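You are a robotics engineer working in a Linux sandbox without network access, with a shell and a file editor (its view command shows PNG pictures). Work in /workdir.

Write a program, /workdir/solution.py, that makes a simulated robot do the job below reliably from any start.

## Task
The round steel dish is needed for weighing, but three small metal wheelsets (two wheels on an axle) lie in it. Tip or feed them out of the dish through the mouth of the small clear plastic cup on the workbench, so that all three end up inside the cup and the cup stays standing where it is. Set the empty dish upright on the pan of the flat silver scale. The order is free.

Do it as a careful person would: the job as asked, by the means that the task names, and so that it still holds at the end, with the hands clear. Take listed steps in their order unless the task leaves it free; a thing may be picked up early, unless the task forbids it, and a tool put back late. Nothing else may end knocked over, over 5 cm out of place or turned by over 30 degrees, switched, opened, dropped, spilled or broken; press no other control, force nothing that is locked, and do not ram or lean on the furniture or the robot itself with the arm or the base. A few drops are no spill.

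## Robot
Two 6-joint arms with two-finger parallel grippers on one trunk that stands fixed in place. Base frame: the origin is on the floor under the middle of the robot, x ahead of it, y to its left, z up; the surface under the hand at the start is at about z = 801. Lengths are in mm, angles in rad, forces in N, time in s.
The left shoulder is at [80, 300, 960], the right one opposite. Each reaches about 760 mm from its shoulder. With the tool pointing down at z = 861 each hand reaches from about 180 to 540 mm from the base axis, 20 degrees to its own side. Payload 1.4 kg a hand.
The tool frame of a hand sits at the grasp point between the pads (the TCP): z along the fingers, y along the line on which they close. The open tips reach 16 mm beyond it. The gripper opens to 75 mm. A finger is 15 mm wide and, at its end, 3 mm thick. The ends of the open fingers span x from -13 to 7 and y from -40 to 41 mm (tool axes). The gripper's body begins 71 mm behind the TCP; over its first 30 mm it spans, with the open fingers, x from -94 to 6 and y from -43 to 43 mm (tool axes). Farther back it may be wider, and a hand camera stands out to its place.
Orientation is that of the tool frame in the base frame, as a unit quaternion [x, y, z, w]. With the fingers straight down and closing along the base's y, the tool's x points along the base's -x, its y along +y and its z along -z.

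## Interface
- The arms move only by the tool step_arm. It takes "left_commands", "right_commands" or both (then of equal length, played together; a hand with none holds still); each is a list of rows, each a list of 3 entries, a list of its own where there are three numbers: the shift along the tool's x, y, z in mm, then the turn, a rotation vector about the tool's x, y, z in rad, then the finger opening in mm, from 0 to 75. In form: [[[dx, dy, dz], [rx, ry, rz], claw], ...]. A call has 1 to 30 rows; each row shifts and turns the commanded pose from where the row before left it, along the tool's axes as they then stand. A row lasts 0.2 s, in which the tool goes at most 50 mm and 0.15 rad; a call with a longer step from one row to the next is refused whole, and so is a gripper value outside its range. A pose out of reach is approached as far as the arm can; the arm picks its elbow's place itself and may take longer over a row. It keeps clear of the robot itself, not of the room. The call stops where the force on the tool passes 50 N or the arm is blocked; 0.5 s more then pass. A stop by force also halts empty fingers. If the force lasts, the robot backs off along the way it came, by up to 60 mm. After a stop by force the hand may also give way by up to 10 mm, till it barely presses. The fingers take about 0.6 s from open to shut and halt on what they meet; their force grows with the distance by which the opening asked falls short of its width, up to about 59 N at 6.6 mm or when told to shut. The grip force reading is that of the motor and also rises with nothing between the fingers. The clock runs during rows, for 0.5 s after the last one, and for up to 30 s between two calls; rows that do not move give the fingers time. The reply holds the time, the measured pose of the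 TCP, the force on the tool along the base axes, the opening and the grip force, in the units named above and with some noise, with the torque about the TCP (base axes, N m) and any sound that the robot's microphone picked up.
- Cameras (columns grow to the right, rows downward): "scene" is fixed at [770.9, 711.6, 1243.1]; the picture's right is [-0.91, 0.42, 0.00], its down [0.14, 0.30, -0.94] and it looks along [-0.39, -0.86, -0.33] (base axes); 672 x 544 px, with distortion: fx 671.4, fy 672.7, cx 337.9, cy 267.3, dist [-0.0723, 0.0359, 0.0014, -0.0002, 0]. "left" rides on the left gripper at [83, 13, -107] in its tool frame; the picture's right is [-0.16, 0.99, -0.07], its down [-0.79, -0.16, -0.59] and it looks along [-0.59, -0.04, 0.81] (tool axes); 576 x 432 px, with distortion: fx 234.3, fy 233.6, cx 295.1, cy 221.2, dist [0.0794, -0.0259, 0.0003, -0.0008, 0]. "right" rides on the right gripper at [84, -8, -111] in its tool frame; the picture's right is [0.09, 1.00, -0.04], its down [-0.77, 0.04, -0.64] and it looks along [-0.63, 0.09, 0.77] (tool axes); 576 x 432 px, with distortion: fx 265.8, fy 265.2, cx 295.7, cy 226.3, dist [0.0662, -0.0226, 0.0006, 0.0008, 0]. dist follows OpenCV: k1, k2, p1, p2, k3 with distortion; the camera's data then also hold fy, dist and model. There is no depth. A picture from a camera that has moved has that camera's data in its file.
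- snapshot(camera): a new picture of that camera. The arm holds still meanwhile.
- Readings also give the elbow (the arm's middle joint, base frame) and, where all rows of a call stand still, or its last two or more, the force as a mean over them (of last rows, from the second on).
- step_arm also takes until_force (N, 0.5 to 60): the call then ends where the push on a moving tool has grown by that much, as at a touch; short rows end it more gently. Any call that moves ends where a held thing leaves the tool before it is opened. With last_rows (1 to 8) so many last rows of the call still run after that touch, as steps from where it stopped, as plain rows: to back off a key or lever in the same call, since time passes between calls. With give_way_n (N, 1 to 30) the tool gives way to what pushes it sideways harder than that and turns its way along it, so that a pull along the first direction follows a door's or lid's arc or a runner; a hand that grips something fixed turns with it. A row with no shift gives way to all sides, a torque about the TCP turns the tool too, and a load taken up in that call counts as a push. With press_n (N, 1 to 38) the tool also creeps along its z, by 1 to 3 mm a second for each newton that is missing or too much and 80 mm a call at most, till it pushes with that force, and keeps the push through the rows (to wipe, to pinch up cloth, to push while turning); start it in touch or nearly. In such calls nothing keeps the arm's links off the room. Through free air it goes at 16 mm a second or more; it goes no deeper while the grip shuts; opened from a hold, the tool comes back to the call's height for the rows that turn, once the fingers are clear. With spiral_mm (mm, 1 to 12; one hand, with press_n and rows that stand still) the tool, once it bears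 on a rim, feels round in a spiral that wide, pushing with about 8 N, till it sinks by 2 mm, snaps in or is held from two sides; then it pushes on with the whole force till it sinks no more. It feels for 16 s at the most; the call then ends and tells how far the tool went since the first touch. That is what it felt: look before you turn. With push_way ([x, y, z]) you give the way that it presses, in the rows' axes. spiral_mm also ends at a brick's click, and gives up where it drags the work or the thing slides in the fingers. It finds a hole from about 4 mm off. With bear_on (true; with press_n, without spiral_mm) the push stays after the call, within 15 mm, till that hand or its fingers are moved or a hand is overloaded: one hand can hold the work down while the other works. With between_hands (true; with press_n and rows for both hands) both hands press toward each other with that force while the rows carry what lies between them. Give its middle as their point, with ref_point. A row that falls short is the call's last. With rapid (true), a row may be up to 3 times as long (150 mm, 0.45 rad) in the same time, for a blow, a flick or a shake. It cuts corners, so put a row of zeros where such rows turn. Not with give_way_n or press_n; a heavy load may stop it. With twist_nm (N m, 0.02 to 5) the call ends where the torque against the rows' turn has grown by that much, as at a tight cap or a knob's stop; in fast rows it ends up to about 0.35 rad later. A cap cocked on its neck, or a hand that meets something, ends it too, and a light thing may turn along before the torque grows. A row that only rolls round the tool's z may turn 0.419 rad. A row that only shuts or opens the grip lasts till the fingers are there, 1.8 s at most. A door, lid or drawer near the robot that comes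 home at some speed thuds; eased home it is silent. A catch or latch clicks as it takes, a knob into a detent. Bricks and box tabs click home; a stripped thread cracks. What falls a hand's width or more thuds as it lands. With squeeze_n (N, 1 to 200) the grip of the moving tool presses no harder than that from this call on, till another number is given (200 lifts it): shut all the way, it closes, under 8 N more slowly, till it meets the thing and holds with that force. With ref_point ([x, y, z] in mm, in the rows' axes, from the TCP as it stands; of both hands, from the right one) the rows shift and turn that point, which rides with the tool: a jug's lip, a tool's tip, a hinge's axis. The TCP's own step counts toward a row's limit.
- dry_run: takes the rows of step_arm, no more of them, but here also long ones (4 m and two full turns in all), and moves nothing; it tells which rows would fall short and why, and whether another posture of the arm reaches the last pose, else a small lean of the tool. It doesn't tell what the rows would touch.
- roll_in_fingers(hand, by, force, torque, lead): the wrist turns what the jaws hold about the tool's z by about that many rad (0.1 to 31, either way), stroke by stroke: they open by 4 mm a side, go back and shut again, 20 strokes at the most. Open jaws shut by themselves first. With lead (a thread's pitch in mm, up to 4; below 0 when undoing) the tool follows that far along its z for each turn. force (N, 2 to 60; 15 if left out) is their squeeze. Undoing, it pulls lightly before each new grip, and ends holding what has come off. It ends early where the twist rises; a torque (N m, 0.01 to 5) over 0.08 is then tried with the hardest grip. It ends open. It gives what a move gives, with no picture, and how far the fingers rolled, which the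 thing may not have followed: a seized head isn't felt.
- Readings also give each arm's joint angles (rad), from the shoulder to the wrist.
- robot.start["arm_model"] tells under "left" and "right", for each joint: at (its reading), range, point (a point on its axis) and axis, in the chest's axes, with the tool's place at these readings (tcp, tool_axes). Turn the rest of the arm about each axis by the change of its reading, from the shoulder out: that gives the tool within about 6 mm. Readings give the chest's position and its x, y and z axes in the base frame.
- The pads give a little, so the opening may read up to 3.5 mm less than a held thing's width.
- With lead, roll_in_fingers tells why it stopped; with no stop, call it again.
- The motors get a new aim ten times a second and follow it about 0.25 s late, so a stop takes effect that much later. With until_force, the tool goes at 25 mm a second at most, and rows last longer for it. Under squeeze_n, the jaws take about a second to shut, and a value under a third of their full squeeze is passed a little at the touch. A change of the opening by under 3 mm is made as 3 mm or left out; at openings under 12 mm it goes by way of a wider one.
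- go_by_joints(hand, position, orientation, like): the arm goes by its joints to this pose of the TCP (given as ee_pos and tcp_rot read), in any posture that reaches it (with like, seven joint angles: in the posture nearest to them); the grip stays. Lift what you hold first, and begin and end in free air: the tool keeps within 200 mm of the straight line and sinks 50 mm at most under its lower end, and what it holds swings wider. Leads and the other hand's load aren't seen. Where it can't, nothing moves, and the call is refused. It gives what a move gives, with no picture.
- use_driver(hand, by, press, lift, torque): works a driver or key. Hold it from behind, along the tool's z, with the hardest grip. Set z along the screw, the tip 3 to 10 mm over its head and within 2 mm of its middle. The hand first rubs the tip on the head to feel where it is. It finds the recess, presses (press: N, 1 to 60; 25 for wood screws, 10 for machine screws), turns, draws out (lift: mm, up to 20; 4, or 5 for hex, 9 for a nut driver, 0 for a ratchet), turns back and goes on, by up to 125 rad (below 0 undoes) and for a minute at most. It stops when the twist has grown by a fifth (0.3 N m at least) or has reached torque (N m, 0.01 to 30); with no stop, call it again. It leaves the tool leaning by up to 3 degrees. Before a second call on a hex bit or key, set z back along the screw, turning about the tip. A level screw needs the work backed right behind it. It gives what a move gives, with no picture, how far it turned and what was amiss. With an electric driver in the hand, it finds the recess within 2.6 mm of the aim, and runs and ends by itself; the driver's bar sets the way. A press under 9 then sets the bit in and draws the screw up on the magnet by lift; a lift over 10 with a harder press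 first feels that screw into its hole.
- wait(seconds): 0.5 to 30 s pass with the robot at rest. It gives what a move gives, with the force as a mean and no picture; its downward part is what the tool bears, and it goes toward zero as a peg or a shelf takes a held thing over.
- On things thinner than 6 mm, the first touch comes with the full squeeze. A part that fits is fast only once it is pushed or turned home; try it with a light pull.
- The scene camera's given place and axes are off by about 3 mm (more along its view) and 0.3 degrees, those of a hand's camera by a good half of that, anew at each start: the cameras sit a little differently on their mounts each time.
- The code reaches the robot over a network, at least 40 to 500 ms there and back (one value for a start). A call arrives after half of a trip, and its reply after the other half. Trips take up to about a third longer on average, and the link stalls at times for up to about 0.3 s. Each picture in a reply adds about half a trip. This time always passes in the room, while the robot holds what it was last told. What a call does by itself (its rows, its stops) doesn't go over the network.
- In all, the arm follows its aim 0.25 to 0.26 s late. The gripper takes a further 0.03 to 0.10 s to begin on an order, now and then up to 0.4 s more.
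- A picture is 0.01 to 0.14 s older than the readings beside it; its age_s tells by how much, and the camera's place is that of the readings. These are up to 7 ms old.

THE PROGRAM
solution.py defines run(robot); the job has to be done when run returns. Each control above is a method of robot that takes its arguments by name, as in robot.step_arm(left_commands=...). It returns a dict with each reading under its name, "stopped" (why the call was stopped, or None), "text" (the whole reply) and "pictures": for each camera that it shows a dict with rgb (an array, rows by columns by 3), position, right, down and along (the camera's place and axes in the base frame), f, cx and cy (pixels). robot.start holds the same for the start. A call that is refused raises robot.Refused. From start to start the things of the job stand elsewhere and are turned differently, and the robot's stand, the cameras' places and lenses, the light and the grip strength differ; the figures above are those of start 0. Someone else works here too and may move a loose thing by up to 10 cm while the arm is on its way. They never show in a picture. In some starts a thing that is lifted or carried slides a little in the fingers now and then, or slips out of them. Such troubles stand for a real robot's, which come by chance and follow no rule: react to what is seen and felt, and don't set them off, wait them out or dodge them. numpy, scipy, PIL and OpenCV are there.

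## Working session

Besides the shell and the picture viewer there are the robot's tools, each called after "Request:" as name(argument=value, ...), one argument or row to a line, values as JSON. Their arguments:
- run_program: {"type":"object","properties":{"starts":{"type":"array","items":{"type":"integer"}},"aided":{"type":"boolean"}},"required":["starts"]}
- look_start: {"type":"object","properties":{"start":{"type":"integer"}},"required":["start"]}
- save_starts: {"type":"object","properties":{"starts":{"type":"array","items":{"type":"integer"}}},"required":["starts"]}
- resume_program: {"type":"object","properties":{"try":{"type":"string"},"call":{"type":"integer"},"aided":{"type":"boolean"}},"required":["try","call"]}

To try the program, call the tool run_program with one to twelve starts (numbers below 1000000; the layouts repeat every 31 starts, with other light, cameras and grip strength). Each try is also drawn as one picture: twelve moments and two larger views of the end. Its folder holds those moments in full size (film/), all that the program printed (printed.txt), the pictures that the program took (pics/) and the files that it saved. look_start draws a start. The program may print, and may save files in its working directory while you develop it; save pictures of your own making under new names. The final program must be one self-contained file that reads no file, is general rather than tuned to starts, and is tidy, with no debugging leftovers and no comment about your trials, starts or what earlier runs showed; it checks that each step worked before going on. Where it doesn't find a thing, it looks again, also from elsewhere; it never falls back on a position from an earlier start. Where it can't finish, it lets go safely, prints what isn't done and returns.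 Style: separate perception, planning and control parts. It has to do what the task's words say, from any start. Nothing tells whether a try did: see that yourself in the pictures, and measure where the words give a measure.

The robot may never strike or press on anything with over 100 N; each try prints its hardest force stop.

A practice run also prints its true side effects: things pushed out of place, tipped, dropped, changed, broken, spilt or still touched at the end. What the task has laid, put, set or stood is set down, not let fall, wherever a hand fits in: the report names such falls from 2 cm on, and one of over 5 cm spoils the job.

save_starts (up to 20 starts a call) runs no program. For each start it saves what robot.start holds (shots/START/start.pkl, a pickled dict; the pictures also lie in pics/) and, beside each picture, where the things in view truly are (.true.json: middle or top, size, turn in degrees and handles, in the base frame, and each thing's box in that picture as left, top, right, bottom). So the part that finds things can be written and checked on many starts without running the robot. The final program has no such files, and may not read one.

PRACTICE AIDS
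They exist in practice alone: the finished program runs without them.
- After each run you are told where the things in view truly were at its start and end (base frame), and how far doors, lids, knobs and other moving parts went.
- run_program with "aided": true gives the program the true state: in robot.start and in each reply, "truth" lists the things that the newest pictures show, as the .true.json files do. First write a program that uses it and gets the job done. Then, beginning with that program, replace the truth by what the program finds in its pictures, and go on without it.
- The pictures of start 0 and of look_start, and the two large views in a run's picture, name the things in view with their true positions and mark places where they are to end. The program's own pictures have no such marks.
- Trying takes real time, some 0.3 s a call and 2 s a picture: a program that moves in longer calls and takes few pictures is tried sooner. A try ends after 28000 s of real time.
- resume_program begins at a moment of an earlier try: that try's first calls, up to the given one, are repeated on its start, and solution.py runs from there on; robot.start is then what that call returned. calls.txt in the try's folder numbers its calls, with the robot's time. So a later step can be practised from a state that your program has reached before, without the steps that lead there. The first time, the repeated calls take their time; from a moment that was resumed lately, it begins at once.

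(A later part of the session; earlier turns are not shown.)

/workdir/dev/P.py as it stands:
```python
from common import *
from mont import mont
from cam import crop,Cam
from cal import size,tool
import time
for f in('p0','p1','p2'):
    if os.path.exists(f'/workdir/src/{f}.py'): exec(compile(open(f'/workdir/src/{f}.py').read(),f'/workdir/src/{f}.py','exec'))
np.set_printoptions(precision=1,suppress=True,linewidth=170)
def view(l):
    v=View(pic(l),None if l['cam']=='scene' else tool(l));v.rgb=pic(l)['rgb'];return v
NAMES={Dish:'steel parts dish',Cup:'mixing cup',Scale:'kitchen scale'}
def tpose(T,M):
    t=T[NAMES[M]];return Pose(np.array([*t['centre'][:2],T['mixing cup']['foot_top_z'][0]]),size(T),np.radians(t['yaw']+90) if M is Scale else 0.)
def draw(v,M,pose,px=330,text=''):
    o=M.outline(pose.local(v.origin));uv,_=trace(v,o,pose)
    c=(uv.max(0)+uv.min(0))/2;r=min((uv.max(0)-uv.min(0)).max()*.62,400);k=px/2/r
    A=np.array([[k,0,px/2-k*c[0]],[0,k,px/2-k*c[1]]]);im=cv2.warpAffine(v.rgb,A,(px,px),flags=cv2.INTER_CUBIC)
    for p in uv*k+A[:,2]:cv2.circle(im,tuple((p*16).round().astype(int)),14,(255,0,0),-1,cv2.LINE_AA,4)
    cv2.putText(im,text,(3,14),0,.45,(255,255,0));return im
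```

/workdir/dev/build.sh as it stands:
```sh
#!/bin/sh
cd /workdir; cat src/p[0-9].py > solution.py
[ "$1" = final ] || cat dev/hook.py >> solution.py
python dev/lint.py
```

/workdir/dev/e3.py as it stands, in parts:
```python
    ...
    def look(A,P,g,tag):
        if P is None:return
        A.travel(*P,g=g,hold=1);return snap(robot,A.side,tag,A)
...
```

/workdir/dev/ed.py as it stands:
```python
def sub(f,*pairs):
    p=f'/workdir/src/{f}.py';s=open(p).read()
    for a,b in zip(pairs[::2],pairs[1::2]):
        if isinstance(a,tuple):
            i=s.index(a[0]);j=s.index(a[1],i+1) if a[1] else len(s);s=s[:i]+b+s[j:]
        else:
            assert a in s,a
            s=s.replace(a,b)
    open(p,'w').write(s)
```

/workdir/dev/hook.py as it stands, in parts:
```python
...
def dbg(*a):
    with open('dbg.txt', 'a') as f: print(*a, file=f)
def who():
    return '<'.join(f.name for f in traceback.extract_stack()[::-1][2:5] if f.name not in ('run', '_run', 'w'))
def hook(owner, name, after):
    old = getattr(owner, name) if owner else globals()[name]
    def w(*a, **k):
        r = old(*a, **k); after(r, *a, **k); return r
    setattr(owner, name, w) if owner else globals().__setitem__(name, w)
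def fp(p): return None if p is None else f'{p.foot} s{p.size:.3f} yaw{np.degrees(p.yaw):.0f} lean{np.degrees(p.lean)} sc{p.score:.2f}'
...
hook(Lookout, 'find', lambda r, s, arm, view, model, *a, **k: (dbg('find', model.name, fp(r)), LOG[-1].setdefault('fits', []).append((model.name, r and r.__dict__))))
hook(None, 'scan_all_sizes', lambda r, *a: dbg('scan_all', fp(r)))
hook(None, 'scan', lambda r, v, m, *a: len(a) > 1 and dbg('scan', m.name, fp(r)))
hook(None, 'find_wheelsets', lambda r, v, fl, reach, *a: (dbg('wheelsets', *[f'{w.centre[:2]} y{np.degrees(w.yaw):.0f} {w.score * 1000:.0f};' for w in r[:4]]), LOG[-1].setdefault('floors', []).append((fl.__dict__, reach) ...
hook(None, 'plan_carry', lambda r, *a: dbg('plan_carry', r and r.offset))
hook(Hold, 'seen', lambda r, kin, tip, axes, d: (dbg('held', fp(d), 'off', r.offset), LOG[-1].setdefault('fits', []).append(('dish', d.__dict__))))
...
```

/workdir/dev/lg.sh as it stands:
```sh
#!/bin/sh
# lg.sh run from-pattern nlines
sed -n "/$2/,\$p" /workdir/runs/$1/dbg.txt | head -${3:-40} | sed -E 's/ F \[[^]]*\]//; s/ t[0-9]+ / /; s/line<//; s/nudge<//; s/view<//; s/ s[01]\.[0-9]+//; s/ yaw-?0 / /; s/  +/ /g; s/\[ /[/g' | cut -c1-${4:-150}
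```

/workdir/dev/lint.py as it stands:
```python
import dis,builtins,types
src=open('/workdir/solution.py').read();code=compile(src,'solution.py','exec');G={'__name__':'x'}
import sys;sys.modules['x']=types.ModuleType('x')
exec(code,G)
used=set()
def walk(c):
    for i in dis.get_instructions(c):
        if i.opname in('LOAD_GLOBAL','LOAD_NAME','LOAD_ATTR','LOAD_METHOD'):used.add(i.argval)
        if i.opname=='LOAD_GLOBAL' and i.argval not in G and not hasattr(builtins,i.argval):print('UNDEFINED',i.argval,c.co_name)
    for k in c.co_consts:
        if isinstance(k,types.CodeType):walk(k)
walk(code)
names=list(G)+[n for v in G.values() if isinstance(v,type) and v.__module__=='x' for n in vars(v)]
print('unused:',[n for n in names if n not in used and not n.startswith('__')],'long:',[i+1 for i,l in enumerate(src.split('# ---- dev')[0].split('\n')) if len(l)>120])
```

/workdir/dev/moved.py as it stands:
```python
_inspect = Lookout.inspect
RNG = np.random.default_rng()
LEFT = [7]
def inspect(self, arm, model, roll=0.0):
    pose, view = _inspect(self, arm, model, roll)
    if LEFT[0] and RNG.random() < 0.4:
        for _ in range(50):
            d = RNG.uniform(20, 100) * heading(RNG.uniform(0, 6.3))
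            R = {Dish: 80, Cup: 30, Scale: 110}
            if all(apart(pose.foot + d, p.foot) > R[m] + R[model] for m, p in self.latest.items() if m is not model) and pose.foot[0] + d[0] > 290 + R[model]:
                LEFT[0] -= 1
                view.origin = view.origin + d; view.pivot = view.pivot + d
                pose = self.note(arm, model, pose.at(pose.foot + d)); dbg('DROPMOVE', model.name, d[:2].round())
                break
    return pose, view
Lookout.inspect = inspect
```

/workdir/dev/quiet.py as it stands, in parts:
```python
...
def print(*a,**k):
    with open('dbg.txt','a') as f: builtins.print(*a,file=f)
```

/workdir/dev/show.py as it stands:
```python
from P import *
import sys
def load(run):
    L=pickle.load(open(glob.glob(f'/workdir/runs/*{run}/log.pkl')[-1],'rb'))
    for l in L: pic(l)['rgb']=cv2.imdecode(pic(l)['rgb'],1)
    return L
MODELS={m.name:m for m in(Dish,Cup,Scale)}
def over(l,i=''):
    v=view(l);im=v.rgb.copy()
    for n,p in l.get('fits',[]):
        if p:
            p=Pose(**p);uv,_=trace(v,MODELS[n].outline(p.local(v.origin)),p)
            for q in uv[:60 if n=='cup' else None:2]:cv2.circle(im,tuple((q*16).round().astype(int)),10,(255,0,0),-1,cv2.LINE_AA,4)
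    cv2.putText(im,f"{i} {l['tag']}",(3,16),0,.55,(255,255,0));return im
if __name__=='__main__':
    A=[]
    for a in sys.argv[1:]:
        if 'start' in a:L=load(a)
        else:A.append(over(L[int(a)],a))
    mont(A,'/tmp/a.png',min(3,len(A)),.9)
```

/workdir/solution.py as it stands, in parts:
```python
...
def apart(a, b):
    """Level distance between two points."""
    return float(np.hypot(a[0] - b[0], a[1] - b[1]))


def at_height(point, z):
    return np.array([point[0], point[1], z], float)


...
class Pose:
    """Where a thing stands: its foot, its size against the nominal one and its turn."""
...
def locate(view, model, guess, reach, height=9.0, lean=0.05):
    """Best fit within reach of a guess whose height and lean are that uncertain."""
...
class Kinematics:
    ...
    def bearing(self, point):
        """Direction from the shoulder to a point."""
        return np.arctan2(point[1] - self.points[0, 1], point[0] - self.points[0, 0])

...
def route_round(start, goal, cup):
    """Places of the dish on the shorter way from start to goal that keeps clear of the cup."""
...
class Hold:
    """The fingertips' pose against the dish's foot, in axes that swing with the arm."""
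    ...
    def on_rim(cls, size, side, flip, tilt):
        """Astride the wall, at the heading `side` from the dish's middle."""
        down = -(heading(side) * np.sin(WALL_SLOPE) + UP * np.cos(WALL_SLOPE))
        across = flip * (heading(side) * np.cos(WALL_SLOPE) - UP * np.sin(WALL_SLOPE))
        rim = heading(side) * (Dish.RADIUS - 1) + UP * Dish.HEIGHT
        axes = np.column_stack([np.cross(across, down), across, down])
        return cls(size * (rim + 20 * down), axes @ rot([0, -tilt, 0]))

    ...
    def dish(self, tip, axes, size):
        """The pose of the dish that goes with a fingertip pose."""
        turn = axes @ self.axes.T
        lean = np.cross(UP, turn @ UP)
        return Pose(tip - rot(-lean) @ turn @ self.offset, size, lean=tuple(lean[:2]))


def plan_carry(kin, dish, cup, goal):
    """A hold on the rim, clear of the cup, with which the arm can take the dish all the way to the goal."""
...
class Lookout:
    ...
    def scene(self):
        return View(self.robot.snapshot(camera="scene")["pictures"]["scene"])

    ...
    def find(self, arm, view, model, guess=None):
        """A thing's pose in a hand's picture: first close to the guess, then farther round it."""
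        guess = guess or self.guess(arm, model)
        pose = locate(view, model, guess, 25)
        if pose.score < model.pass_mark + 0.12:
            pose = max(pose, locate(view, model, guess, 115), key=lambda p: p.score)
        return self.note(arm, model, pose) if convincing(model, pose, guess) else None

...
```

Request:
run_program(
  starts=[125,126,133,138,142],
  aided=true,
)

```text
start 125: the program ran to its end; ended at 358 s after 228 calls; force stops 0; side effects: none; picture: runs/020_start125/film.png
truly, at the start (base frame, mm): spare wheelset middle [536.0, 286.0, 854.0], turned -106.0 degrees; mixing cup middle [399.0, 118.0, 860.0], turned 141.0 degrees; spare wheelset middle [520.0, 229.0, 854.0], turned -106.0 degrees; spare wheelset middle [487.0, 269.0, 854.0], turned -106.0 degrees; steel parts dish middle [513.0, 262.0, 855.0], turned -106.0 degrees; kitchen scale pan top [507.0, -170.0, 852.0], turned -91.0 degrees; kitchen scale tare button middle [395.0, -225.0, 853.0], slid to -0.0 (shut 0.0, open 2.0); kitchen scale middle [488.0, -169.0, 843.0], turned -91.0 degrees; soldering iron cord middle [731.0, -178.0, 838.0]
truly, at the end (base frame, mm): spare wheelset middle [396.0, 115.0, 845.0], turned -121.0 degrees; mixing cup middle [402.0, 115.0, 860.0], turned 141.0 degrees; spare wheelset middle [409.0, 112.0, 843.0], turned 169.0 degrees; spare wheelset middle [408.0, 116.0, 845.0], turned -112.0 degrees; steel parts dish middle [518.0, -169.0, 875.0], turned -146.0 degrees; kitchen scale pan top [507.0, -170.0, 852.0], turned -91.0 degrees; kitchen scale tare button middle [395.0, -225.0, 853.0], slid to -0.0 (shut 0.0, open 2.0); kitchen scale middle [488.0, -169.0, 843.0], turned -91.0 degrees
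truly, parts that move: kitchen scale tare button slides from 0 (shut) to 2 (open) mm: -0 at the start, -0 to -0 on the way, -0 at the end; rear truck turns from 0 (shut) to 4 (open) degrees: 0 at the start, 0 to 0 on the way, 0 at the end; motor flywheel turns from 0 (shut) to 360 (open) degrees: 0 at the start, 0 to 0 on the way, 0 at the end; top pedestal drawer slides from 0 (shut) to 483 (open) mm: 0 at the start, 0 to 0 on the way, 0 at the end; rear truck trailing wheelset turns from 0 (shut) to 360 (open) degrees: 0 at the start, 0 to 0 on the way, 0 at the end; rear truck leading wheelset turns from 0 (shut) to 360 (open) degrees: 0 at the start, 0 to 0 on the way, 0 at the end; orange motor lead turns from 0 (shut) to 40 (open) degrees: 0 at the start, 0 to 0 on the way, 0 at the end; rear coupler turns from 0 (shut) to 18 (open) degrees: -0 at the start, -0 to -0 on the way, -0 at the end

start 126: the program ran to its end; ended at 264 s after 157 calls; force stops 0; side effects: none; picture: runs/020_start126/film.png
truly, at the start (base frame, mm): spare wheelset middle [470.0, 235.0, 773.0], turned -79.0 degrees; mixing cup middle [487.0, 66.0, 779.0], turned 11.0 degrees; spare wheelset middle [480.0, 183.0, 773.0], turned -79.0 degrees; spare wheelset middle [438.0, 202.0, 773.0], turned -79.0 degrees; steel parts dish middle [461.0, 206.0, 775.0], turned -79.0 degrees; kitchen scale pan top [487.0, -172.0, 772.0], turned -77.0 degrees; kitchen scale tare button middle [402.0, -246.0, 773.0], slid to -0.0 (shut 0.0, open 2.0); kitchen scale middle [470.0, -176.0, 763.0], turned -77.0 degrees; steel probe middle [590.0, 480.0, 757.0], turned -76.0 degrees
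truly, at the end (base frame, mm): spare wheelset middle [495.0, 62.0, 764.0], turned -24.0 degrees; mixing cup middle [488.0, 65.0, 779.0], turned 10.0 degrees; spare wheelset middle [493.0, 65.0, 765.0], turned -126.0 degrees; spare wheelset middle [480.0, 63.0, 764.0], turned 14.0 degrees; steel parts dish middle [493.0, -171.0, 792.0], turned -107.0 degrees; kitchen scale pan top [487.0, -172.0, 772.0], turned -77.0 degrees; kitchen scale tare button middle [402.0, -246.0, 773.0], slid to -0.0 (shut 0.0, open 2.0); kitchen scale middle [470.0, -176.0, 763.0], turned -77.0 degrees
truly, parts that move: kitchen scale tare button slides from 0 (shut) to 2 (open) mm: -0 at the start, -0 to -0 on the way, -0 at the end; rear truck turns from 0 (shut) to 4 (open) degrees: 0 at the start, 0 to 0 on the way, 0 at the end; motor flywheel turns from 0 (shut) to 360 (open) degrees: 0 at the start, 0 to 0 on the way, 0 at the end; harness socket turns from -25 (shut) to 90 (open) degrees: -25 at the start, -25 to -25 on the way, -25 at the end; wire harness turns from -100 (shut) to 0 (open) degrees: -0 at the start, -0 to -0 on the way, -0 at the end; rear coupler turns from 0 (shut) to 18 (open) degrees: 0 at the start, 0 to 0 on the way, 0 at the end; rear truck trailing wheelset turns from 0 (shut) to 360 (open) degrees: -0 at the start, -0 to -0 on the way, -0 at the end; top pedestal drawer slides from 0 (shut) to 435 (open) mm: 0 at the start, 0 to 0 on the way, 0 at the end

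start 133: the program ran to its end; ended at 336 s after 197 calls; force stops 0; side effects: mixing cup was pushed out of place; picture: runs/020_start133/film.png
truly, at the start (base frame, mm): spare wheelset middle [476.0, 243.0, 861.0], turned -78.0 degrees; mixing cup middle [452.0, 35.0, 867.0], turned 56.0 degrees; spare wheelset middle [489.0, 184.0, 861.0], turned -78.0 degrees; spare wheelset middle [441.0, 204.0, 861.0], turned -78.0 degrees; steel parts dish middle [467.0, 210.0, 863.0], turned -78.0 degrees; kitchen scale pan top [487.0, -214.0, 859.0], turned -83.0 degrees; kitchen scale tare button middle [384.0, -287.0, 861.0], slid to -0.0 (shut 0.0, open 2.0); kitchen scale middle [468.0, -217.0, 850.0], turned -83.0 degrees; soldering iron cord middle [741.0, -209.0, 845.0]; soldering iron middle [807.0, -84.0, 880.0], turned 3.0 degrees
truly, at the end (base frame, mm): mixing cup middle [531.0, -81.0, 867.0], turned 155.0 degrees; spare wheelset middle [523.0, -78.0, 852.0], turned -33.0 degrees; spare wheelset middle [532.0, -87.0, 850.0], turned -44.0 degrees; steel parts dish middle [491.0, -214.0, 882.0], turned -127.0 degrees; kitchen scale pan top [487.0, -214.0, 859.0], turned -83.0 degrees; kitchen scale tare button middle [384.0, -287.0, 861.0], slid to -0.0 (shut 0.0, open 2.0); kitchen scale middle [468.0, -217.0, 850.0], turned -83.0 degrees
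truly, parts that move: kitchen scale tare button slides from 0 (shut) to 2 (open) mm: -0 at the start, -0 to -0 on the way, -0 at the end; rear truck turns from 0 (shut) to 4 (open) degrees: 0 at the start, 0 to 0 on the way, 0 at the end; motor flywheel turns from 0 (shut) to 360 (open) degrees: -0 at the start, -0 to -0 on the way, -0 at the end; orange motor lead turns from 0 (shut) to 40 (open) degrees: 0 at the start, 0 to 0 on the way, 0 at the end; top pedestal drawer slides from 0 (shut) to 489 (open) mm: 0 at the start, 0 to 0 on the way, 0 at the end; wire harness turns from -100 (shut) to 0 (open) degrees: -0 at the start, -0 to -0 on the way, -0 at the end; second stand right roller turns from 0 (shut) to 360 (open) degrees: 0.1 at the start, 0.1 to 0.1 on the way, 0.1 at the end; harness socket turns from -25 (shut) to 90 (open) degrees: -25 at the start, -25 to -25 on the way, -25 at the end

start 138: the program ran to its end; ended at 255 s after 160 calls; force stops 0; side effects: none; picture: runs/020_start138/film.png
truly, at the start (base frame, mm): spare wheelset middle [453.0, 224.0, 828.0], turned -87.0 degrees; mixing cup middle [451.0, 36.0, 834.0], turned -52.0 degrees; spare wheelset middle [455.0, 166.0, 828.0], turned -87.0 degrees; spare wheelset middle [413.0, 193.0, 828.0], turned -87.0 degrees; steel parts dish middle [439.0, 194.0, 830.0], turned -87.0 degrees; kitchen scale pan top [426.0, -177.0, 827.0], turned -92.0 degrees; kitchen scale tare button middle [317.0, -229.0, 828.0], slid to -0.0 (shut 0.0, open 2.0); kitchen scale middle [407.0, -176.0, 817.0], turned -92.0 degrees; steel probe middle [591.0, 481.0, 811.0], turned -110.0 degrees; soldering iron cord middle [697.0, -235.0, 812.0]; sound decoder middle [714.0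, 488.0, 869.0], turned -77.0 degrees; motor flywheel middle [713.0, 491.0, 853.0], turned to 0.0 degrees (shut 0.0, open 360.0); locomotive chassis middle [714.0, 486.0, 849.0], turned -77.0 degrees; soldering iron middle [724.0, -88.0, 847.0], turned -1.0 degrees; wire harness middle [706.0, 533.0, 886.0], turned to -0.0 degrees (shut -100.0, open 0.0); harness socket middle [705.0, 538.0, 899.0], turned to -25.0 degrees (shut -25.0, open 90.0)
truly, at the end (base frame, mm): spare wheelset middle [453.0, 40.0, 821.0], turned -153.0 degrees; mixing cup middle [453.0, 36.0, 834.0], turned -52.0 degrees; spare wheelset middle [449.0, 28.0, 818.0], turned 62.0 degrees; spare wheelset middle [453.0, 32.0, 819.0], turned 148.0 degrees; steel parts dish middle [431.0, -174.0, 848.0], turned -124.0 degrees; kitchen scale pan top [426.0, -177.0, 827.0], turned -92.0 degrees; kitchen scale tare button middle [317.0, -229.0, 828.0], slid to -0.0 (shut 0.0, open 2.0); kitchen scale middle [407.0, -176.0, 817.0], turned -92.0 degrees
truly, parts that move: kitchen scale tare button slides from 0 (shut) to 2 (open) mm: -0 at the start, -0 to -0 on the way, -0 at the end; motor flywheel turns from 0 (shut) to 360 (open) degrees: 0 at the start, 0 to 0 on the way, 0 at the end; wire harness turns from -100 (shut) to 0 (open) degrees: -0 at the start, -0 to -0 on the way, -0 at the end; harness socket turns from -25 (shut) to 90 (open) degrees: -25 at the start, -25 to -25 on the way, -25 at the end; rear coupler turns from 0 (shut) to 18 (open) degrees: 0 at the start, 0 to 0 on the way, 0 at the end; rear truck turns from 0 (shut) to 4 (open) degrees: 0 at the start, 0 to 0 on the way, 0 at the end; rear truck trailing wheelset turns from 0 (shut) to 360 (open) degrees: 0 at the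 start, 0 to 0 on the way, 0 at the end; orange motor lead turns from 0 (shut) to 40 (open) degrees: 0 at the start, 0 to 0 on the way, 0 at the end

start 142: the program ran to its end; ended at 231 s after 154 calls; force stops 0; side effects: none; picture: runs/020_start142/film.png
truly, at the start (base frame, mm): spare wheelset middle [518.0, 183.0, 855.0], turned -74.0 degrees; mixing cup middle [450.0, -4.0, 861.0], turned -14.0 degrees; spare wheelset middle [534.0, 126.0, 855.0], turned -74.0 degrees; spare wheelset middle [485.0, 143.0, 855.0], turned -74.0 degrees; steel parts dish middle [511.0, 150.0, 857.0], turned -74.0 degrees; kitchen scale pan top [471.0, -267.0, 854.0], turned -89.0 degrees; kitchen scale tare button middle [363.0, -328.0, 855.0], slid to -0.0 (shut 0.0, open 2.0); kitchen scale middle [452.0, -268.0, 844.0], turned -89.0 degrees; soldering iron cord middle [738.0, -255.0, 839.0]; soldering iron middle [805.0, -149.0, 874.0], turned -3.0 degrees; soldering iron stand middle [823.0, -150.0, 860.0], turned -93.0 degrees
truly, at the end (base frame, mm): spare wheelset middle [459.0, -4.0, 845.0], turned -2.0 degrees; mixing cup middle [450.0, -4.0, 861.0], turned -14.0 degrees; spare wheelset middle [450.0, -9.0, 845.0], turned 173.0 degrees; spare wheelset middle [450.0, -11.0, 849.0], turned -132.0 degrees; steel parts dish middle [475.0, -267.0, 876.0], turned -112.0 degrees; kitchen scale pan top [471.0, -267.0, 854.0], turned -89.0 degrees; kitchen scale tare button middle [363.0, -328.0, 855.0], slid to -0.0 (shut 0.0, open 2.0); kitchen scale middle [452.0, -268.0, 844.0], turned -89.0 degrees
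truly, parts that move: kitchen scale tare button slides from 0 (shut) to 2 (open) mm: -0 at the start, -0 to -0 on the way, -0 at the end; rear truck turns from 0 (shut) to 4 (open) degrees: 0 at the start, 0 to 0 on the way, 0 at the end; motor flywheel turns from 0 (shut) to 360 (open) degrees: 0 at the start, 0 to 0 on the way, 0 at the end; rear coupler turns from 0 (shut) to 18 (open) degrees: 0 at the start, 0 to 0 on the way, 0 at the end; top pedestal drawer slides from 0 (shut) to 482 (open) mm: 0 at the start, 0 to 0 on the way, 0 at the end; rear truck trailing wheelset turns from 0 (shut) to 360 (open) degrees: 0 at the start, 0 to 0 on the way, 0 at the end; harness socket turns from -25 (shut) to 90 (open) degrees: -25 at the start, -25 to -25 on the way, -25 at the end; wire harness turns from -100 (shut) to 0 (open) degrees: -0 at the start, -0 to -0 on the way, -0 at the end
```

```bash
cd /workdir; python dev/sum.py 020 | sed 's/DROPMOVE/MV/g' | cut -c1-520; dev/lg.sh 020_start133 'plan_carry \[' 150 175 | sed -E 's/w\[[^]]*\](\^[0-9]+)? //g; s/scale\[.*//; s/turn_joints<//' | grep -E 'PIC|find cup|DROP' | tail -34
```

```text
125 : MV dish [53. 72.] MV dish [47. 69.] (z2 -5,1) g10.4 CUP[ 4 -3]@14 MV dish [51. 19.] (z5 -11,-1) g10.4 MV cup [43.  8.] (z5 -9,0) g10.4 MV cup [ 39. -19.] MV scale [-18. -71.] nocarry MV dish [-92.  19.] carry carry carry nocarry carry carry carry carry {'dish': 0.78, 'cup': 0.7, 'scale': 0.54} 
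126 : MV dish [-22.  63.] (z-2 -4,-2) g9.3 MV dish [58. 41.] (z-2 -2,-0) g9.3 MV dish [-22.  -9.] (z-3 -2,1) g9.3 carry {'dish': 0.73, 'cup': 0.72, 'scale': 0.62} 
133 : MV dish [ 16. -22.] MV dish [-39.  12.] (z-1 -6,-0) g10.6 (z-2 -5,0) g10.7 MV dish [ 36. -21.] MV dish [47. 71.] (z-2 -3,-1) g10.7 MV scale [ 28. -35.] MV dish [ 82. -30.] nocarry carry carry carry MV cup [85. 34.] carry CUP[ 10 -31]@52 CUP[ 33 -54]@53 CUP[ 28 -16]@54 CUP[  8 -15]@55 {'dish': 0.66, 'cup': 0.74, 'scale': 0.5} 
138 : MV dish [-11. -20.] (z-2 -2,-0) g10.1 MV cup [  8. -21.] (z-2 -2,1) g9.7 (z-2 -7,-2) g10.1 MV cup [ 13. -47.] MV dish [  3. -54.] carry carry {'dish': 0.85, 'cup': 0.7, 'scale': 0.53} 
142 : MV dish [-20.  46.] MV dish [37. 68.] MV dish [21. 42.] (z0 -6,0) g10.6 (z1 -5,-1) g10.6 (z0 -6,-1) g10.6 MV cup [21. -8.] MV scale [12. 64.] carry {'dish': 0.69, 'cup': 0.57, 'scale': 0.49} 
find cup None
PIC 39 left c137 carry<move_dish cup[452,35,867] dish[451,194,881]^2 
find cup None
PIC 40 right c149 look_at<inspect cup[452,35,867] dish[453,190,863] 
PIC 41 right c151 look_at<inspect cup[452,35,867] dish[453,190,863] 
PIC 42 right c153 look_at<inspect cup[452,35,867] dish[453,190,863] 
find cup [453.4 33. 841.2] lean[2.3 1.5] sc0.81
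DROPMOVE cup [85. 34.]
PIC 43 right c155 look_at<inspect cup[452,35,867] dish[453,190,863] 
PIC 44 right c157 grasp<move_dish cup[452,35,867] dish[453,190,863] 
PIC 45 right c159 grasp<move_dish cup[452,35,867] dish[453,190,863] 
PIC 46 right c164 carry<move_dish cup[452,35,867] dish[457,187,865]^2 
find cup None
PIC 47 right c166 carry<move_dish cup[452,35,867] dish[452,184,864]^2 
find cup None
PIC 48 right c168 carry<move_dish cup[452,35,867] dish[450,182,865]^2 
find cup None
PIC 49 right c170 carry<move_dish cup[452,35,867] dish[448,179,876]^3 
find cup None
PIC 50 right c172 carry<move_dish cup[452,35,867] dish[452,186,889]^2 
find cup None
PIC 51 right c174 carry<move_dish cup[452,35,867] dish[418,127,903]^2 
find cup None
PIC 52 right c176 carry<move_dish cup[462,4,867] dish[409,58,907]^2 
find cup None
PIC 53 right c178 carry<move_dish cup[495,-50,867] dish[428,-14,905]^1 
find cup None
PIC 54 right c180 carry<move_dish cup[523,-66,867] dish[449,-80,906]^2 
find cup None
PIC 55 right c182 carry<move_dish cup[531,-81,867] dish[466,-148,907]^1 
find cup None
PIC 56 right c184 carry<move_dish cup[531,-81,867] dish[483,-205,905]^1 
find cup None
PIC 57 right c196 look_at<inspect cup[531,-81,867] dish[491,-214,882] 
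```

```bash
cd /workdir/dev; cat > fp.py <<'E'
import re,glob,sys,numpy as np
# finds against the truth
np.set_printoptions(precision=1,suppress=True,linewidth=170)
R={}
for d in sorted(glob.glob('/workdir/runs/'+sys.argv[1]+'_*')):
    for l in open(d+'/dbg.txt'):
        if l.startswith('PIC'):P=l
        m=re.match(r'(?:find|watch) (cup|scale|dish) (None|\[([^]]*)\].*sc(\S+))',l)
        if m:
            t=re.findall(m[1]+r'(\[[^]]*\])',P);k=(m[1],'scene' if ' scene ' in P else 'carry' if 'carry' in P else 'other')
            if not t:continue
            if m[2]=='None':R.setdefault(k,[]).append([np.nan]*3);continue
            e=np.array(m[3].split(),float)[:2]-eval(t[0])[:2];R.setdefault(k,[]).append([*e,float(m[4])])
            if np.hypot(*e)>20:print(d[-12:],P.split()[1],k,e,m[4])
for k,v in R.items():
    v=np.array(v);ok=v[~np.isnan(v[:,0])];print(k,len(ok),'/',len(v),*(['mean',ok.mean(0)[:2],'sd',ok.std(0)[:2],'min score',ok[:,2].min()] if len(ok) else []))
E
python fp.py '0[12][024579]'
```

```text
/015_start12 24 ('dish', 'other') [-3.4 21.1] 0.94
/015_start12 25 ('dish', 'other') [-11.2  24.5] 0.96
/015_start12 26 ('dish', 'other') [-12.1  24.8] 0.95
/015_start12 31 ('cup', 'carry') [-5.7 20.4] 0.61
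/015_start12 33 ('cup', 'carry') [-12.  24.] 0.54
/015_start22 26 ('dish', 'other') [-4.8 19.5] 0.95
019_start124 47 ('dish', 'other') [ 5.3 20.8] 0.94
019_start136 27 ('dish', 'other') [-10.5  24.6] 0.94
019_start136 28 ('dish', 'other') [-10.2  25. ] 0.92
019_start136 38 ('dish', 'other') [-4.6 21.5] 0.91
('dish', 'other') 541 / 543 mean [1.1 0.5] sd [3.5 6. ] min score 0.66
('cup', 'other') 451 / 456 mean [-0.1 -3.5] sd [2.7 6.1] min score 0.57
('scale', 'other') 92 / 92 mean [2.1 2.1] sd [4.  2.9] min score 0.59
('cup', 'carry') 145 / 442 mean [-1.2  5.2] sd [5.3 7.7] min score 0.48
('dish', 'carry') 10 / 11 mean [-0.5  2.4] sd [2.6 6.7] min score 0.73
('scale', 'carry') 81 / 108 mean [2.2 2.7] sd [3.3 4. ] min score 0.48
```

```bash
cd /workdir/dev; cat > /tmp/e.py <<'E'
from ed import sub
sub('p3',('def plan_carry(','        hold = Hold.on_rim('),'''def plan_carry(kin, dish, cup, goal):
    """A hold on the rim with which the arm can take the dish to the goal, best with its camera facing the way."""
    options = product((0, 0.3, -0.3, 0.6, -0.6, 0.9, -0.9), (1, -1), (0.15, 0, 0.3, -0.15, 0.45))
    farthest = max(route_round(dish.foot, goal, cup), key=lambda foot: apart(foot, kin.points[0]))
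    ahead = np.sign(kin.bearing(goal) - kin.bearing(dish.foot))
    for side, flip, tilt in sorted(options, key=lambda o: abs(o[0]) + 0.5 * (o[1] != ahead) + 2 * abs(o[2] - 0.15)):
''')
sub('p5','''    def inspect(self, arm''','''    def watch(self, arm, model):
        """Where a thing stands that the hand does not see; the scene camera tells if it has been moved."""
        guess = Pose(at_height(self.latest[model].foot, self.bench.foot[2]), self.bench.size)
        pose = locate(self.scene(), model, guess, 115, height=2.0)
        if pose.score > model.pass_mark + 0.07:
            self.latest[model] = pose
        return self.guess(arm, model)

    def inspect(self, arm''','look.find(arm, view, Cup) or look.guess(arm, Cup)','look.find(arm, view, Cup) or look.watch(arm, Cup)')
E
PYTHONPATH=. python /tmp/e.py
python - <<'E'
s=open('hook.py').read()
s=s.replace("hook(None, 'scan_all_sizes'","hook(None, 'locate', lambda r, v, m, *a, **k: v.on_hand or dbg('watch', m.name, fp(r) if r.score > .55 else f'None {r.score:.2f}'))\nhook(None, 'scan_all_sizes'")
s=s.replace("hook(None, 'plan_carry', lambda r, *a: dbg(","hook(None, 'plan_carry', lambda r, *a: 'stopover' in who() or dbg(")
open('hook.py','w').write(s)
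s=open('moved.py').read()
s=s.replace("RNG.random() < 0.4","model is Cup and sys._getframe(1).f_code.co_name == 'weigh_dish'").replace('uniform(20, 100)','uniform(60, 100)')
open('moved2.py','w').write(s)
E
./build.sh; cat moved2.py >> ../solution.py
```

```text
unused: ['sys'] long: []
```

Request:
run_program(
  starts=[133,138,141,146],
  aided=true,
)

```text
start 133: the program ran to its end; ended at 245 s after 161 calls; force stops 0; side effects: mixing cup was pushed out of place; picture: runs/021_start133/film.png
truly, at the start (base frame, mm): spare wheelset middle [476.0, 243.0, 861.0], turned -78.0 degrees; mixing cup middle [452.0, 35.0, 867.0], turned 56.0 degrees; spare wheelset middle [489.0, 184.0, 861.0], turned -78.0 degrees; spare wheelset middle [441.0, 204.0, 861.0], turned -78.0 degrees; steel parts dish middle [467.0, 210.0, 863.0], turned -78.0 degrees; kitchen scale pan top [487.0, -214.0, 859.0], turned -83.0 degrees; kitchen scale tare button middle [384.0, -287.0, 861.0], slid to -0.0 (shut 0.0, open 2.0); kitchen scale middle [468.0, -217.0, 850.0], turned -83.0 degrees; soldering iron cord middle [741.0, -209.0, 845.0]; soldering iron middle [807.0, -84.0, 880.0], turned 3.0 degrees
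truly, at the end (base frame, mm): spare wheelset middle [513.0, -98.0, 850.0], turned 18.0 degrees; mixing cup middle [521.0, -95.0, 867.0], turned -168.0 degrees; spare wheelset middle [520.0, -90.0, 850.0], turned -174.0 degrees; spare wheelset middle [528.0, -96.0, 850.0], turned -2.0 degrees; steel parts dish middle [489.0, -215.0, 882.0], turned -123.0 degrees; kitchen scale pan top [487.0, -214.0, 859.0], turned -83.0 degrees; kitchen scale tare button middle [384.0, -287.0, 861.0], slid to -0.0 (shut 0.0, open 2.0); kitchen scale middle [468.0, -217.0, 850.0], turned -83.0 degrees
truly, parts that move: kitchen scale tare button slides from 0 (shut) to 2 (open) mm: -0 at the start, -0 to -0 on the way, -0 at the end; rear truck turns from 0 (shut) to 4 (open) degrees: 0 at the start, 0 to 0 on the way, 0 at the end; motor flywheel turns from 0 (shut) to 360 (open) degrees: -0 at the start, -0 to -0 on the way, -0 at the end; orange motor lead turns from 0 (shut) to 40 (open) degrees: 0 at the start, 0 to 0 on the way, 0 at the end; top pedestal drawer slides from 0 (shut) to 489 (open) mm: 0 at the start, 0 to 0 on the way, 0 at the end; wire harness turns from -100 (shut) to 0 (open) degrees: -0 at the start, -0 to -0 on the way, -0 at the end; harness socket turns from -25 (shut) to 90 (open) degrees: -25 at the start, -25 to -25 on the way, -25 at the end; front truck turns from 0 (shut) to 4 (open) degrees: -0 at the start, -0 to -0 on the way, -0 at the end

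start 138: the program ran to its end; ended at 224 s after 154 calls; force stops 0; side effects: none; picture: runs/021_start138/film.png
truly, at the start (base frame, mm): spare wheelset middle [453.0, 224.0, 828.0], turned -87.0 degrees; mixing cup middle [451.0, 36.0, 834.0], turned -52.0 degrees; spare wheelset middle [455.0, 166.0, 828.0], turned -87.0 degrees; spare wheelset middle [413.0, 193.0, 828.0], turned -87.0 degrees; steel parts dish middle [439.0, 194.0, 830.0], turned -87.0 degrees; kitchen scale pan top [426.0, -177.0, 827.0], turned -92.0 degrees; kitchen scale tare button middle [317.0, -229.0, 828.0], slid to -0.0 (shut 0.0, open 2.0); kitchen scale middle [407.0, -176.0, 817.0], turned -92.0 degrees; steel probe middle [591.0, 481.0, 811.0], turned -110.0 degrees; soldering iron cord middle [697.0, -235.0, 812.0]; sound decoder middle [714.0, 488.0, 869.0], turned -77.0 degrees; motor flywheel middle [713.0, 491.0, 853.0], turned to 0.0 degrees (shut 0.0, open 360.0); locomotive chassis middle [714.0, 486.0, 849.0], turned -77.0 degrees; soldering iron middle [724.0, -88.0, 847.0], turned -1.0 degrees; wire harness middle [706.0, 533.0, 886.0], turned to -0.0 degrees (shut -100.0, open 0.0); harness socket middle [705.0, 538.0, 899.0], turned to -25.0 degrees (shut -25.0, open 90.0)
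truly, at the end (base frame, mm): spare wheelset middle [457.0, 32.0, 823.0], turned -95.0 degrees; mixing cup middle [451.0, 35.0, 834.0], turned -52.0 degrees; spare wheelset middle [445.0, 41.0, 823.0], turned -100.0 degrees; spare wheelset middle [447.0, 36.0, 818.0], turned -112.0 degrees; steel parts dish middle [432.0, -174.0, 848.0], turned -119.0 degrees; kitchen scale pan top [426.0, -177.0, 827.0], turned -92.0 degrees; kitchen scale tare button middle [317.0, -229.0, 828.0], slid to -0.0 (shut 0.0, open 2.0); kitchen scale middle [407.0, -176.0, 817.0], turned -92.0 degrees
truly, parts that move: kitchen scale tare button slides from 0 (shut) to 2 (open) mm: -0 at the start, -0 to -0 on the way, -0 at the end; motor flywheel turns from 0 (shut) to 360 (open) degrees: 0 at the start, 0 to 0 on the way, 0 at the end; wire harness turns from -100 (shut) to 0 (open) degrees: -0 at the start, -0 to -0 on the way, -0 at the end; harness socket turns from -25 (shut) to 90 (open) degrees: -25 at the start, -25 to -25 on the way, -25 at the end; rear coupler turns from 0 (shut) to 18 (open) degrees: 0 at the start, 0 to 0 on the way, 0 at the end; rear truck turns from 0 (shut) to 4 (open) degrees: 0 at the start, 0 to 0 on the way, 0 at the end; rear truck trailing wheelset turns from 0 (shut) to 360 (open) degrees: 0 at the start, 0 to 0 on the way, 0 at the end; second stand right roller turns from 0 (shut) to 360 (open) degrees: -0.3 at the start, -0.3 to -0.3 on the way, -0.3 at the end

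start 141: the program ran to its end; ended at 206 s after 146 calls; force stops 0; side effects: none; picture: runs/021_start141/film.png
truly, at the start (base frame, mm): spare wheelset middle [484.0, 154.0, 841.0], turned -96.0 degrees; mixing cup middle [359.0, -99.0, 847.0], turned 74.0 degrees; spare wheelset middle [477.0, 97.0, 841.0], turned -96.0 degrees; spare wheelset middle [439.0, 130.0, 841.0], turned -96.0 degrees; steel parts dish middle [465.0, 127.0, 842.0], turned -96.0 degrees; kitchen scale pan top [441.0, -299.0, 839.0], turned -80.0 degrees; kitchen scale middle [423.0, -302.0, 830.0], turned -80.0 degrees; kitchen scale tare button middle [345.0, -374.0, 840.0], slid to -0.0 (shut 0.0, open 2.0); steel probe middle [641.0, 374.0, 823.0], turned -29.0 degrees; soldering iron cord middle [708.0, -274.0, 825.0]; sound decoder middle [745.0, 423.0, 883.0], turned -77.0 degrees; soldering iron middle [761.0, -162.0, 859.0], turned 0.0 degrees; motor flywheel middle [745.0, 425.0, 866.0], turned to 0.0 degrees (shut 0.0, open 360.0); locomotive chassis middle [746.0, 420.0, 862.0], turned -77.0 degrees; wire harness middle [737.0, 467.0, 899.0], turned to -0.0 degrees (shut -100.0, open 0.0); harness socket middle [736.0, 473.0, 913.0], turned to -25.0 degrees (shut -25.0, open 90.0)
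truly, at the end (base frame, mm): spare wheelset middle [363.0, -104.0, 830.0], turned 179.0 degrees; mixing cup middle [362.0, -101.0, 847.0], turned 75.0 degrees; spare wheelset middle [371.0, -107.0, 836.0], turned -94.0 degrees; spare wheelset middle [356.0, -101.0, 830.0], turned 179.0 degrees; steel parts dish middle [456.0, -302.0, 861.0], turned -140.0 degrees; kitchen scale pan top [442.0, -299.0, 839.0], turned -80.0 degrees; kitchen scale tare button middle [345.0, -374.0, 840.0], slid to -0.0 (shut 0.0, open 2.0); kitchen scale middle [423.0, -302.0, 830.0], turned -80.0 degrees; steel probe middle [641.0, 374.0, 823.0], turned -29.0 degrees
truly, parts that move: kitchen scale tare button slides from 0 (shut) to 2 (open) mm: -0 at the start, -0 to -0 on the way, -0 at the end; motor flywheel turns from 0 (shut) to 360 (open) degrees: 0 at the start, 0 to 0 on the way, 0 at the end; wire harness turns from -100 (shut) to 0 (open) degrees: -0 at the start, -0 to -0 on the way, -0 at the end; harness socket turns from -25 (shut) to 90 (open) degrees: -25 at the start, -25 to -25 on the way, -25 at the end; rear coupler turns from 0 (shut) to 18 (open) degrees: 0 at the start, 0 to 0 on the way, 0 at the end; rear truck turns from 0 (shut) to 4 (open) degrees: 0 at the start, 0 to 0 on the way, 0 at the end; rear truck trailing wheelset turns from 0 (shut) to 360 (open) degrees: 0 at the start, 0 to 0 on the way, 0 at the end; top pedestal drawer slides from 0 (shut) to 473 (open) mm: 0 at the start, 0 to 0 on the way, 0 at the end

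start 146: the program ran to its end; ended at 273 s after 144 calls; force stops 0; side effects: none; picture: runs/021_start146/film.png
truly, at the start (base frame, mm): spare wheelset middle [528.0, 189.0, 832.0], turned -100.0 degrees; mixing cup middle [388.0, -41.0, 838.0], turned -57.0 degrees; spare wheelset middle [518.0, 132.0, 832.0], turned -100.0 degrees; spare wheelset middle [482.0, 168.0, 832.0], turned -100.0 degrees; steel parts dish middle [508.0, 163.0, 834.0], turned -100.0 degrees; kitchen scale pan top [503.0, -261.0, 831.0], turned -79.0 degrees; kitchen scale tare button middle [407.0, -337.0, 832.0], slid to -0.0 (shut 0.0, open 2.0); kitchen scale middle [485.0, -265.0, 821.0], turned -79.0 degrees; steel probe middle [692.0, 453.0, 815.0], turned -55.0 degrees; soldering iron cord middle [743.0, -240.0, 816.0]; sound decoder middle [771.0, 463.0, 874.0], turned -75.0 degrees; motor flywheel middle [770.0, 465.0, 858.0], turned to 0.0 degrees (shut 0.0, open 360.0); locomotive chassis middle [772.0, 460.0, 853.0], turned -75.0 degrees; wire harness middle [761.0, 508.0, 890.0], turned to -0.0 degrees (shut -100.0, open 0.0); front truck middle [753.0, 530.0, 840.0], turned to -0.0 degrees (shut 0.0, open 4.0); soldering iron middle [808.0, -121.0, 851.0], turned 2.0 degrees
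truly, at the end (base frame, mm): spare wheelset middle [392.0, -37.0, 822.0], turned 52.0 degrees; mixing cup middle [389.0, -44.0, 838.0], turned -56.0 degrees; spare wheelset middle [387.0, -44.0, 828.0], turned -120.0 degrees; spare wheelset middle [385.0, -52.0, 822.0], turned -117.0 degrees; steel parts dish middle [508.0, -265.0, 852.0], turned -138.0 degrees; kitchen scale pan top [503.0, -261.0, 831.0], turned -79.0 degrees; kitchen scale tare button middle [407.0, -337.0, 832.0], slid to -0.0 (shut 0.0, open 2.0); kitchen scale middle [485.0, -265.0, 821.0], turned -79.0 degrees
truly, parts that move: kitchen scale tare button slides from 0 (shut) to 2 (open) mm: -0 at the start, -0 to -0 on the way, -0 at the end; motor flywheel turns from 0 (shut) to 360 (open) degrees: 0 at the start, 0 to 0 on the way, 0 at the end; wire harness turns from -100 (shut) to 0 (open) degrees: -0 at the start, -0 to -0 on the way, -0 at the end; front truck turns from 0 (shut) to 4 (open) degrees: -0 at the start, -0 to -0 on the way, -0 at the end; rear coupler turns from 0 (shut) to 18 (open) degrees: -0 at the start, -0 to -0 on the way, -0 at the end; rear truck turns from 0 (shut) to 4 (open) degrees: 0 at the start, 0 to 0 on the way, 0 at the end; rear truck trailing wheelset turns from 0 (shut) to 360 (open) degrees: 0 at the start, 0 to 0 on the way, 0 at the end; top pedestal drawer slides from 0 (shut) to 473 (open) mm: 0 at the start, 0 to 0 on the way, 0 at the end
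```

```bash
cd /workdir; python dev/sum.py 021 | sed 's/DROPMOVE/MV/g' | cut -c1-520; python dev/fp.py 021; dev/lg.sh 021_start133 'DROPMOVE' 150 175 | sed -E 's/w\[[^]]*\](\^[0-9]+)? //g; s/scale\[.*//; s/turn_joints<//' | grep -E 'PIC|find cup|DROP|watch|plan_c' | head -30; cd dev; python show.py 021_start133 28 34 35 36 37 38
```

```text
133 : (z-1 -6,-3) g10.7 CUP[ 3 -2]@9 (z-2 -3,-0) g10.6 (z-1 -6,-0) g10.7 MV cup [66. 24.] carry CUP[  7 -57]@41 CUP[ 32 -64]@43 CUP[33 -4]@45 CUP[-6 -1]@47 {'dish': 0.81, 'cup': 0.75, 'scale': 0.49} 
138 : (z-2 ) g10.1 (z-3 -2,-0) g10.1 (z-2 -3,1) g10.1 MV cup [-57.  47.] carry {'dish': 0.89, 'cup': 0.7, 'scale': 0.54} 
141 : (z3 -7,-2) g10.1 CUP[ 3 -3]@9 (z4 -10,-1) g10.1 (z3 -7,-3) g10.1 MV cup [-28.  66.] carry {'dish': 0.86, 'cup': 0.69, 'scale': 0.58} 
146 : (z0 -6,-2) g10.5 (z1 -5,-2) g10.5 (z1 -4,-1) g10.5 MV cup [-65.  43.] carry {'dish': 0.83, 'cup': 0.49, 'scale': 0.65} 
('dish', 'other') 48 / 48 mean [ 0.2 -0.2] sd [2.5 4.9] min score 0.81
('cup', 'other') 44 / 44 mean [ 0.2 -4.7] sd [2.2 3.7] min score 0.7
('scale', 'other') 8 / 8 mean [2.3 1.2] sd [2.8 3.3] min score 0.7
('cup', 'carry') 9 / 45 mean [-0.   7.5] sd [2.7 1.7] min score 0.49
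('cup', 'scene') 20 / 36 mean [-2.2 -0.3] sd [4. 3.] min score 0.63
('scale', 'scene') 11 / 12 mean [ 2.7 -1.5] sd [3.  1.9] min score 0.49
DROPMOVE cup [66. 24.]
PIC 24 right c97 look_at<inspect cup[455,33,867] dish[467,210,863] 
plan_carry [-71.1 0. 26.5]
PIC 25 right c99 grasp<move_dish cup[455,33,867] dish[467,210,863] 
PIC 26 right c101 grasp<move_dish cup[455,33,867] dish[467,210,863] 
PIC 27 right c109 carry<move_dish cup[455,33,867] dish[473,206,865]^3 
find cup None
PIC 28 scene c110 scene<watch<carry cup[455,33,867] dish[473,206,865]^3 
watch cup None 0.43
PIC 29 right c112 carry<move_dish cup[455,33,867] dish[469,200,865]^2 
find cup None
PIC 30 scene c113 scene<watch<carry cup[455,33,867] dish[469,200,865]^2 
watch cup None 0.51
PIC 31 right c115 carry<move_dish cup[455,33,867] dish[467,202,881]^2 
find cup None
PIC 32 scene c116 scene<watch<carry cup[455,33,867] dish[466,203,881]^2 
watch cup None 0.49
PIC 33 right c118 carry<move_dish cup[455,33,867] dish[469,208,883]^2 
find cup None
PIC 34 scene c119 scene<watch<carry cup[455,33,867] dish[469,207,883]^2 
watch cup None 0.49
PIC 35 right c121 carry<move_dish cup[455,33,867] dish[466,206,890]^2 
find cup None
PIC 36 scene c122 scene<watch<carry cup[455,33,867] dish[466,206,890]^2 
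watch cup None 0.48
PIC 37 right c124 carry<move_dish cup[455,33,867] dish[423,148,903]^1 
find cup None
PIC 38 scene c125 scene<watch<carry cup[455,33,867] dish[423,148,903]^1 
watch cup None 0.31
PIC 39 right c127 carry<move_dish cup[455,31,867] dish[399,83,905]^2 
```

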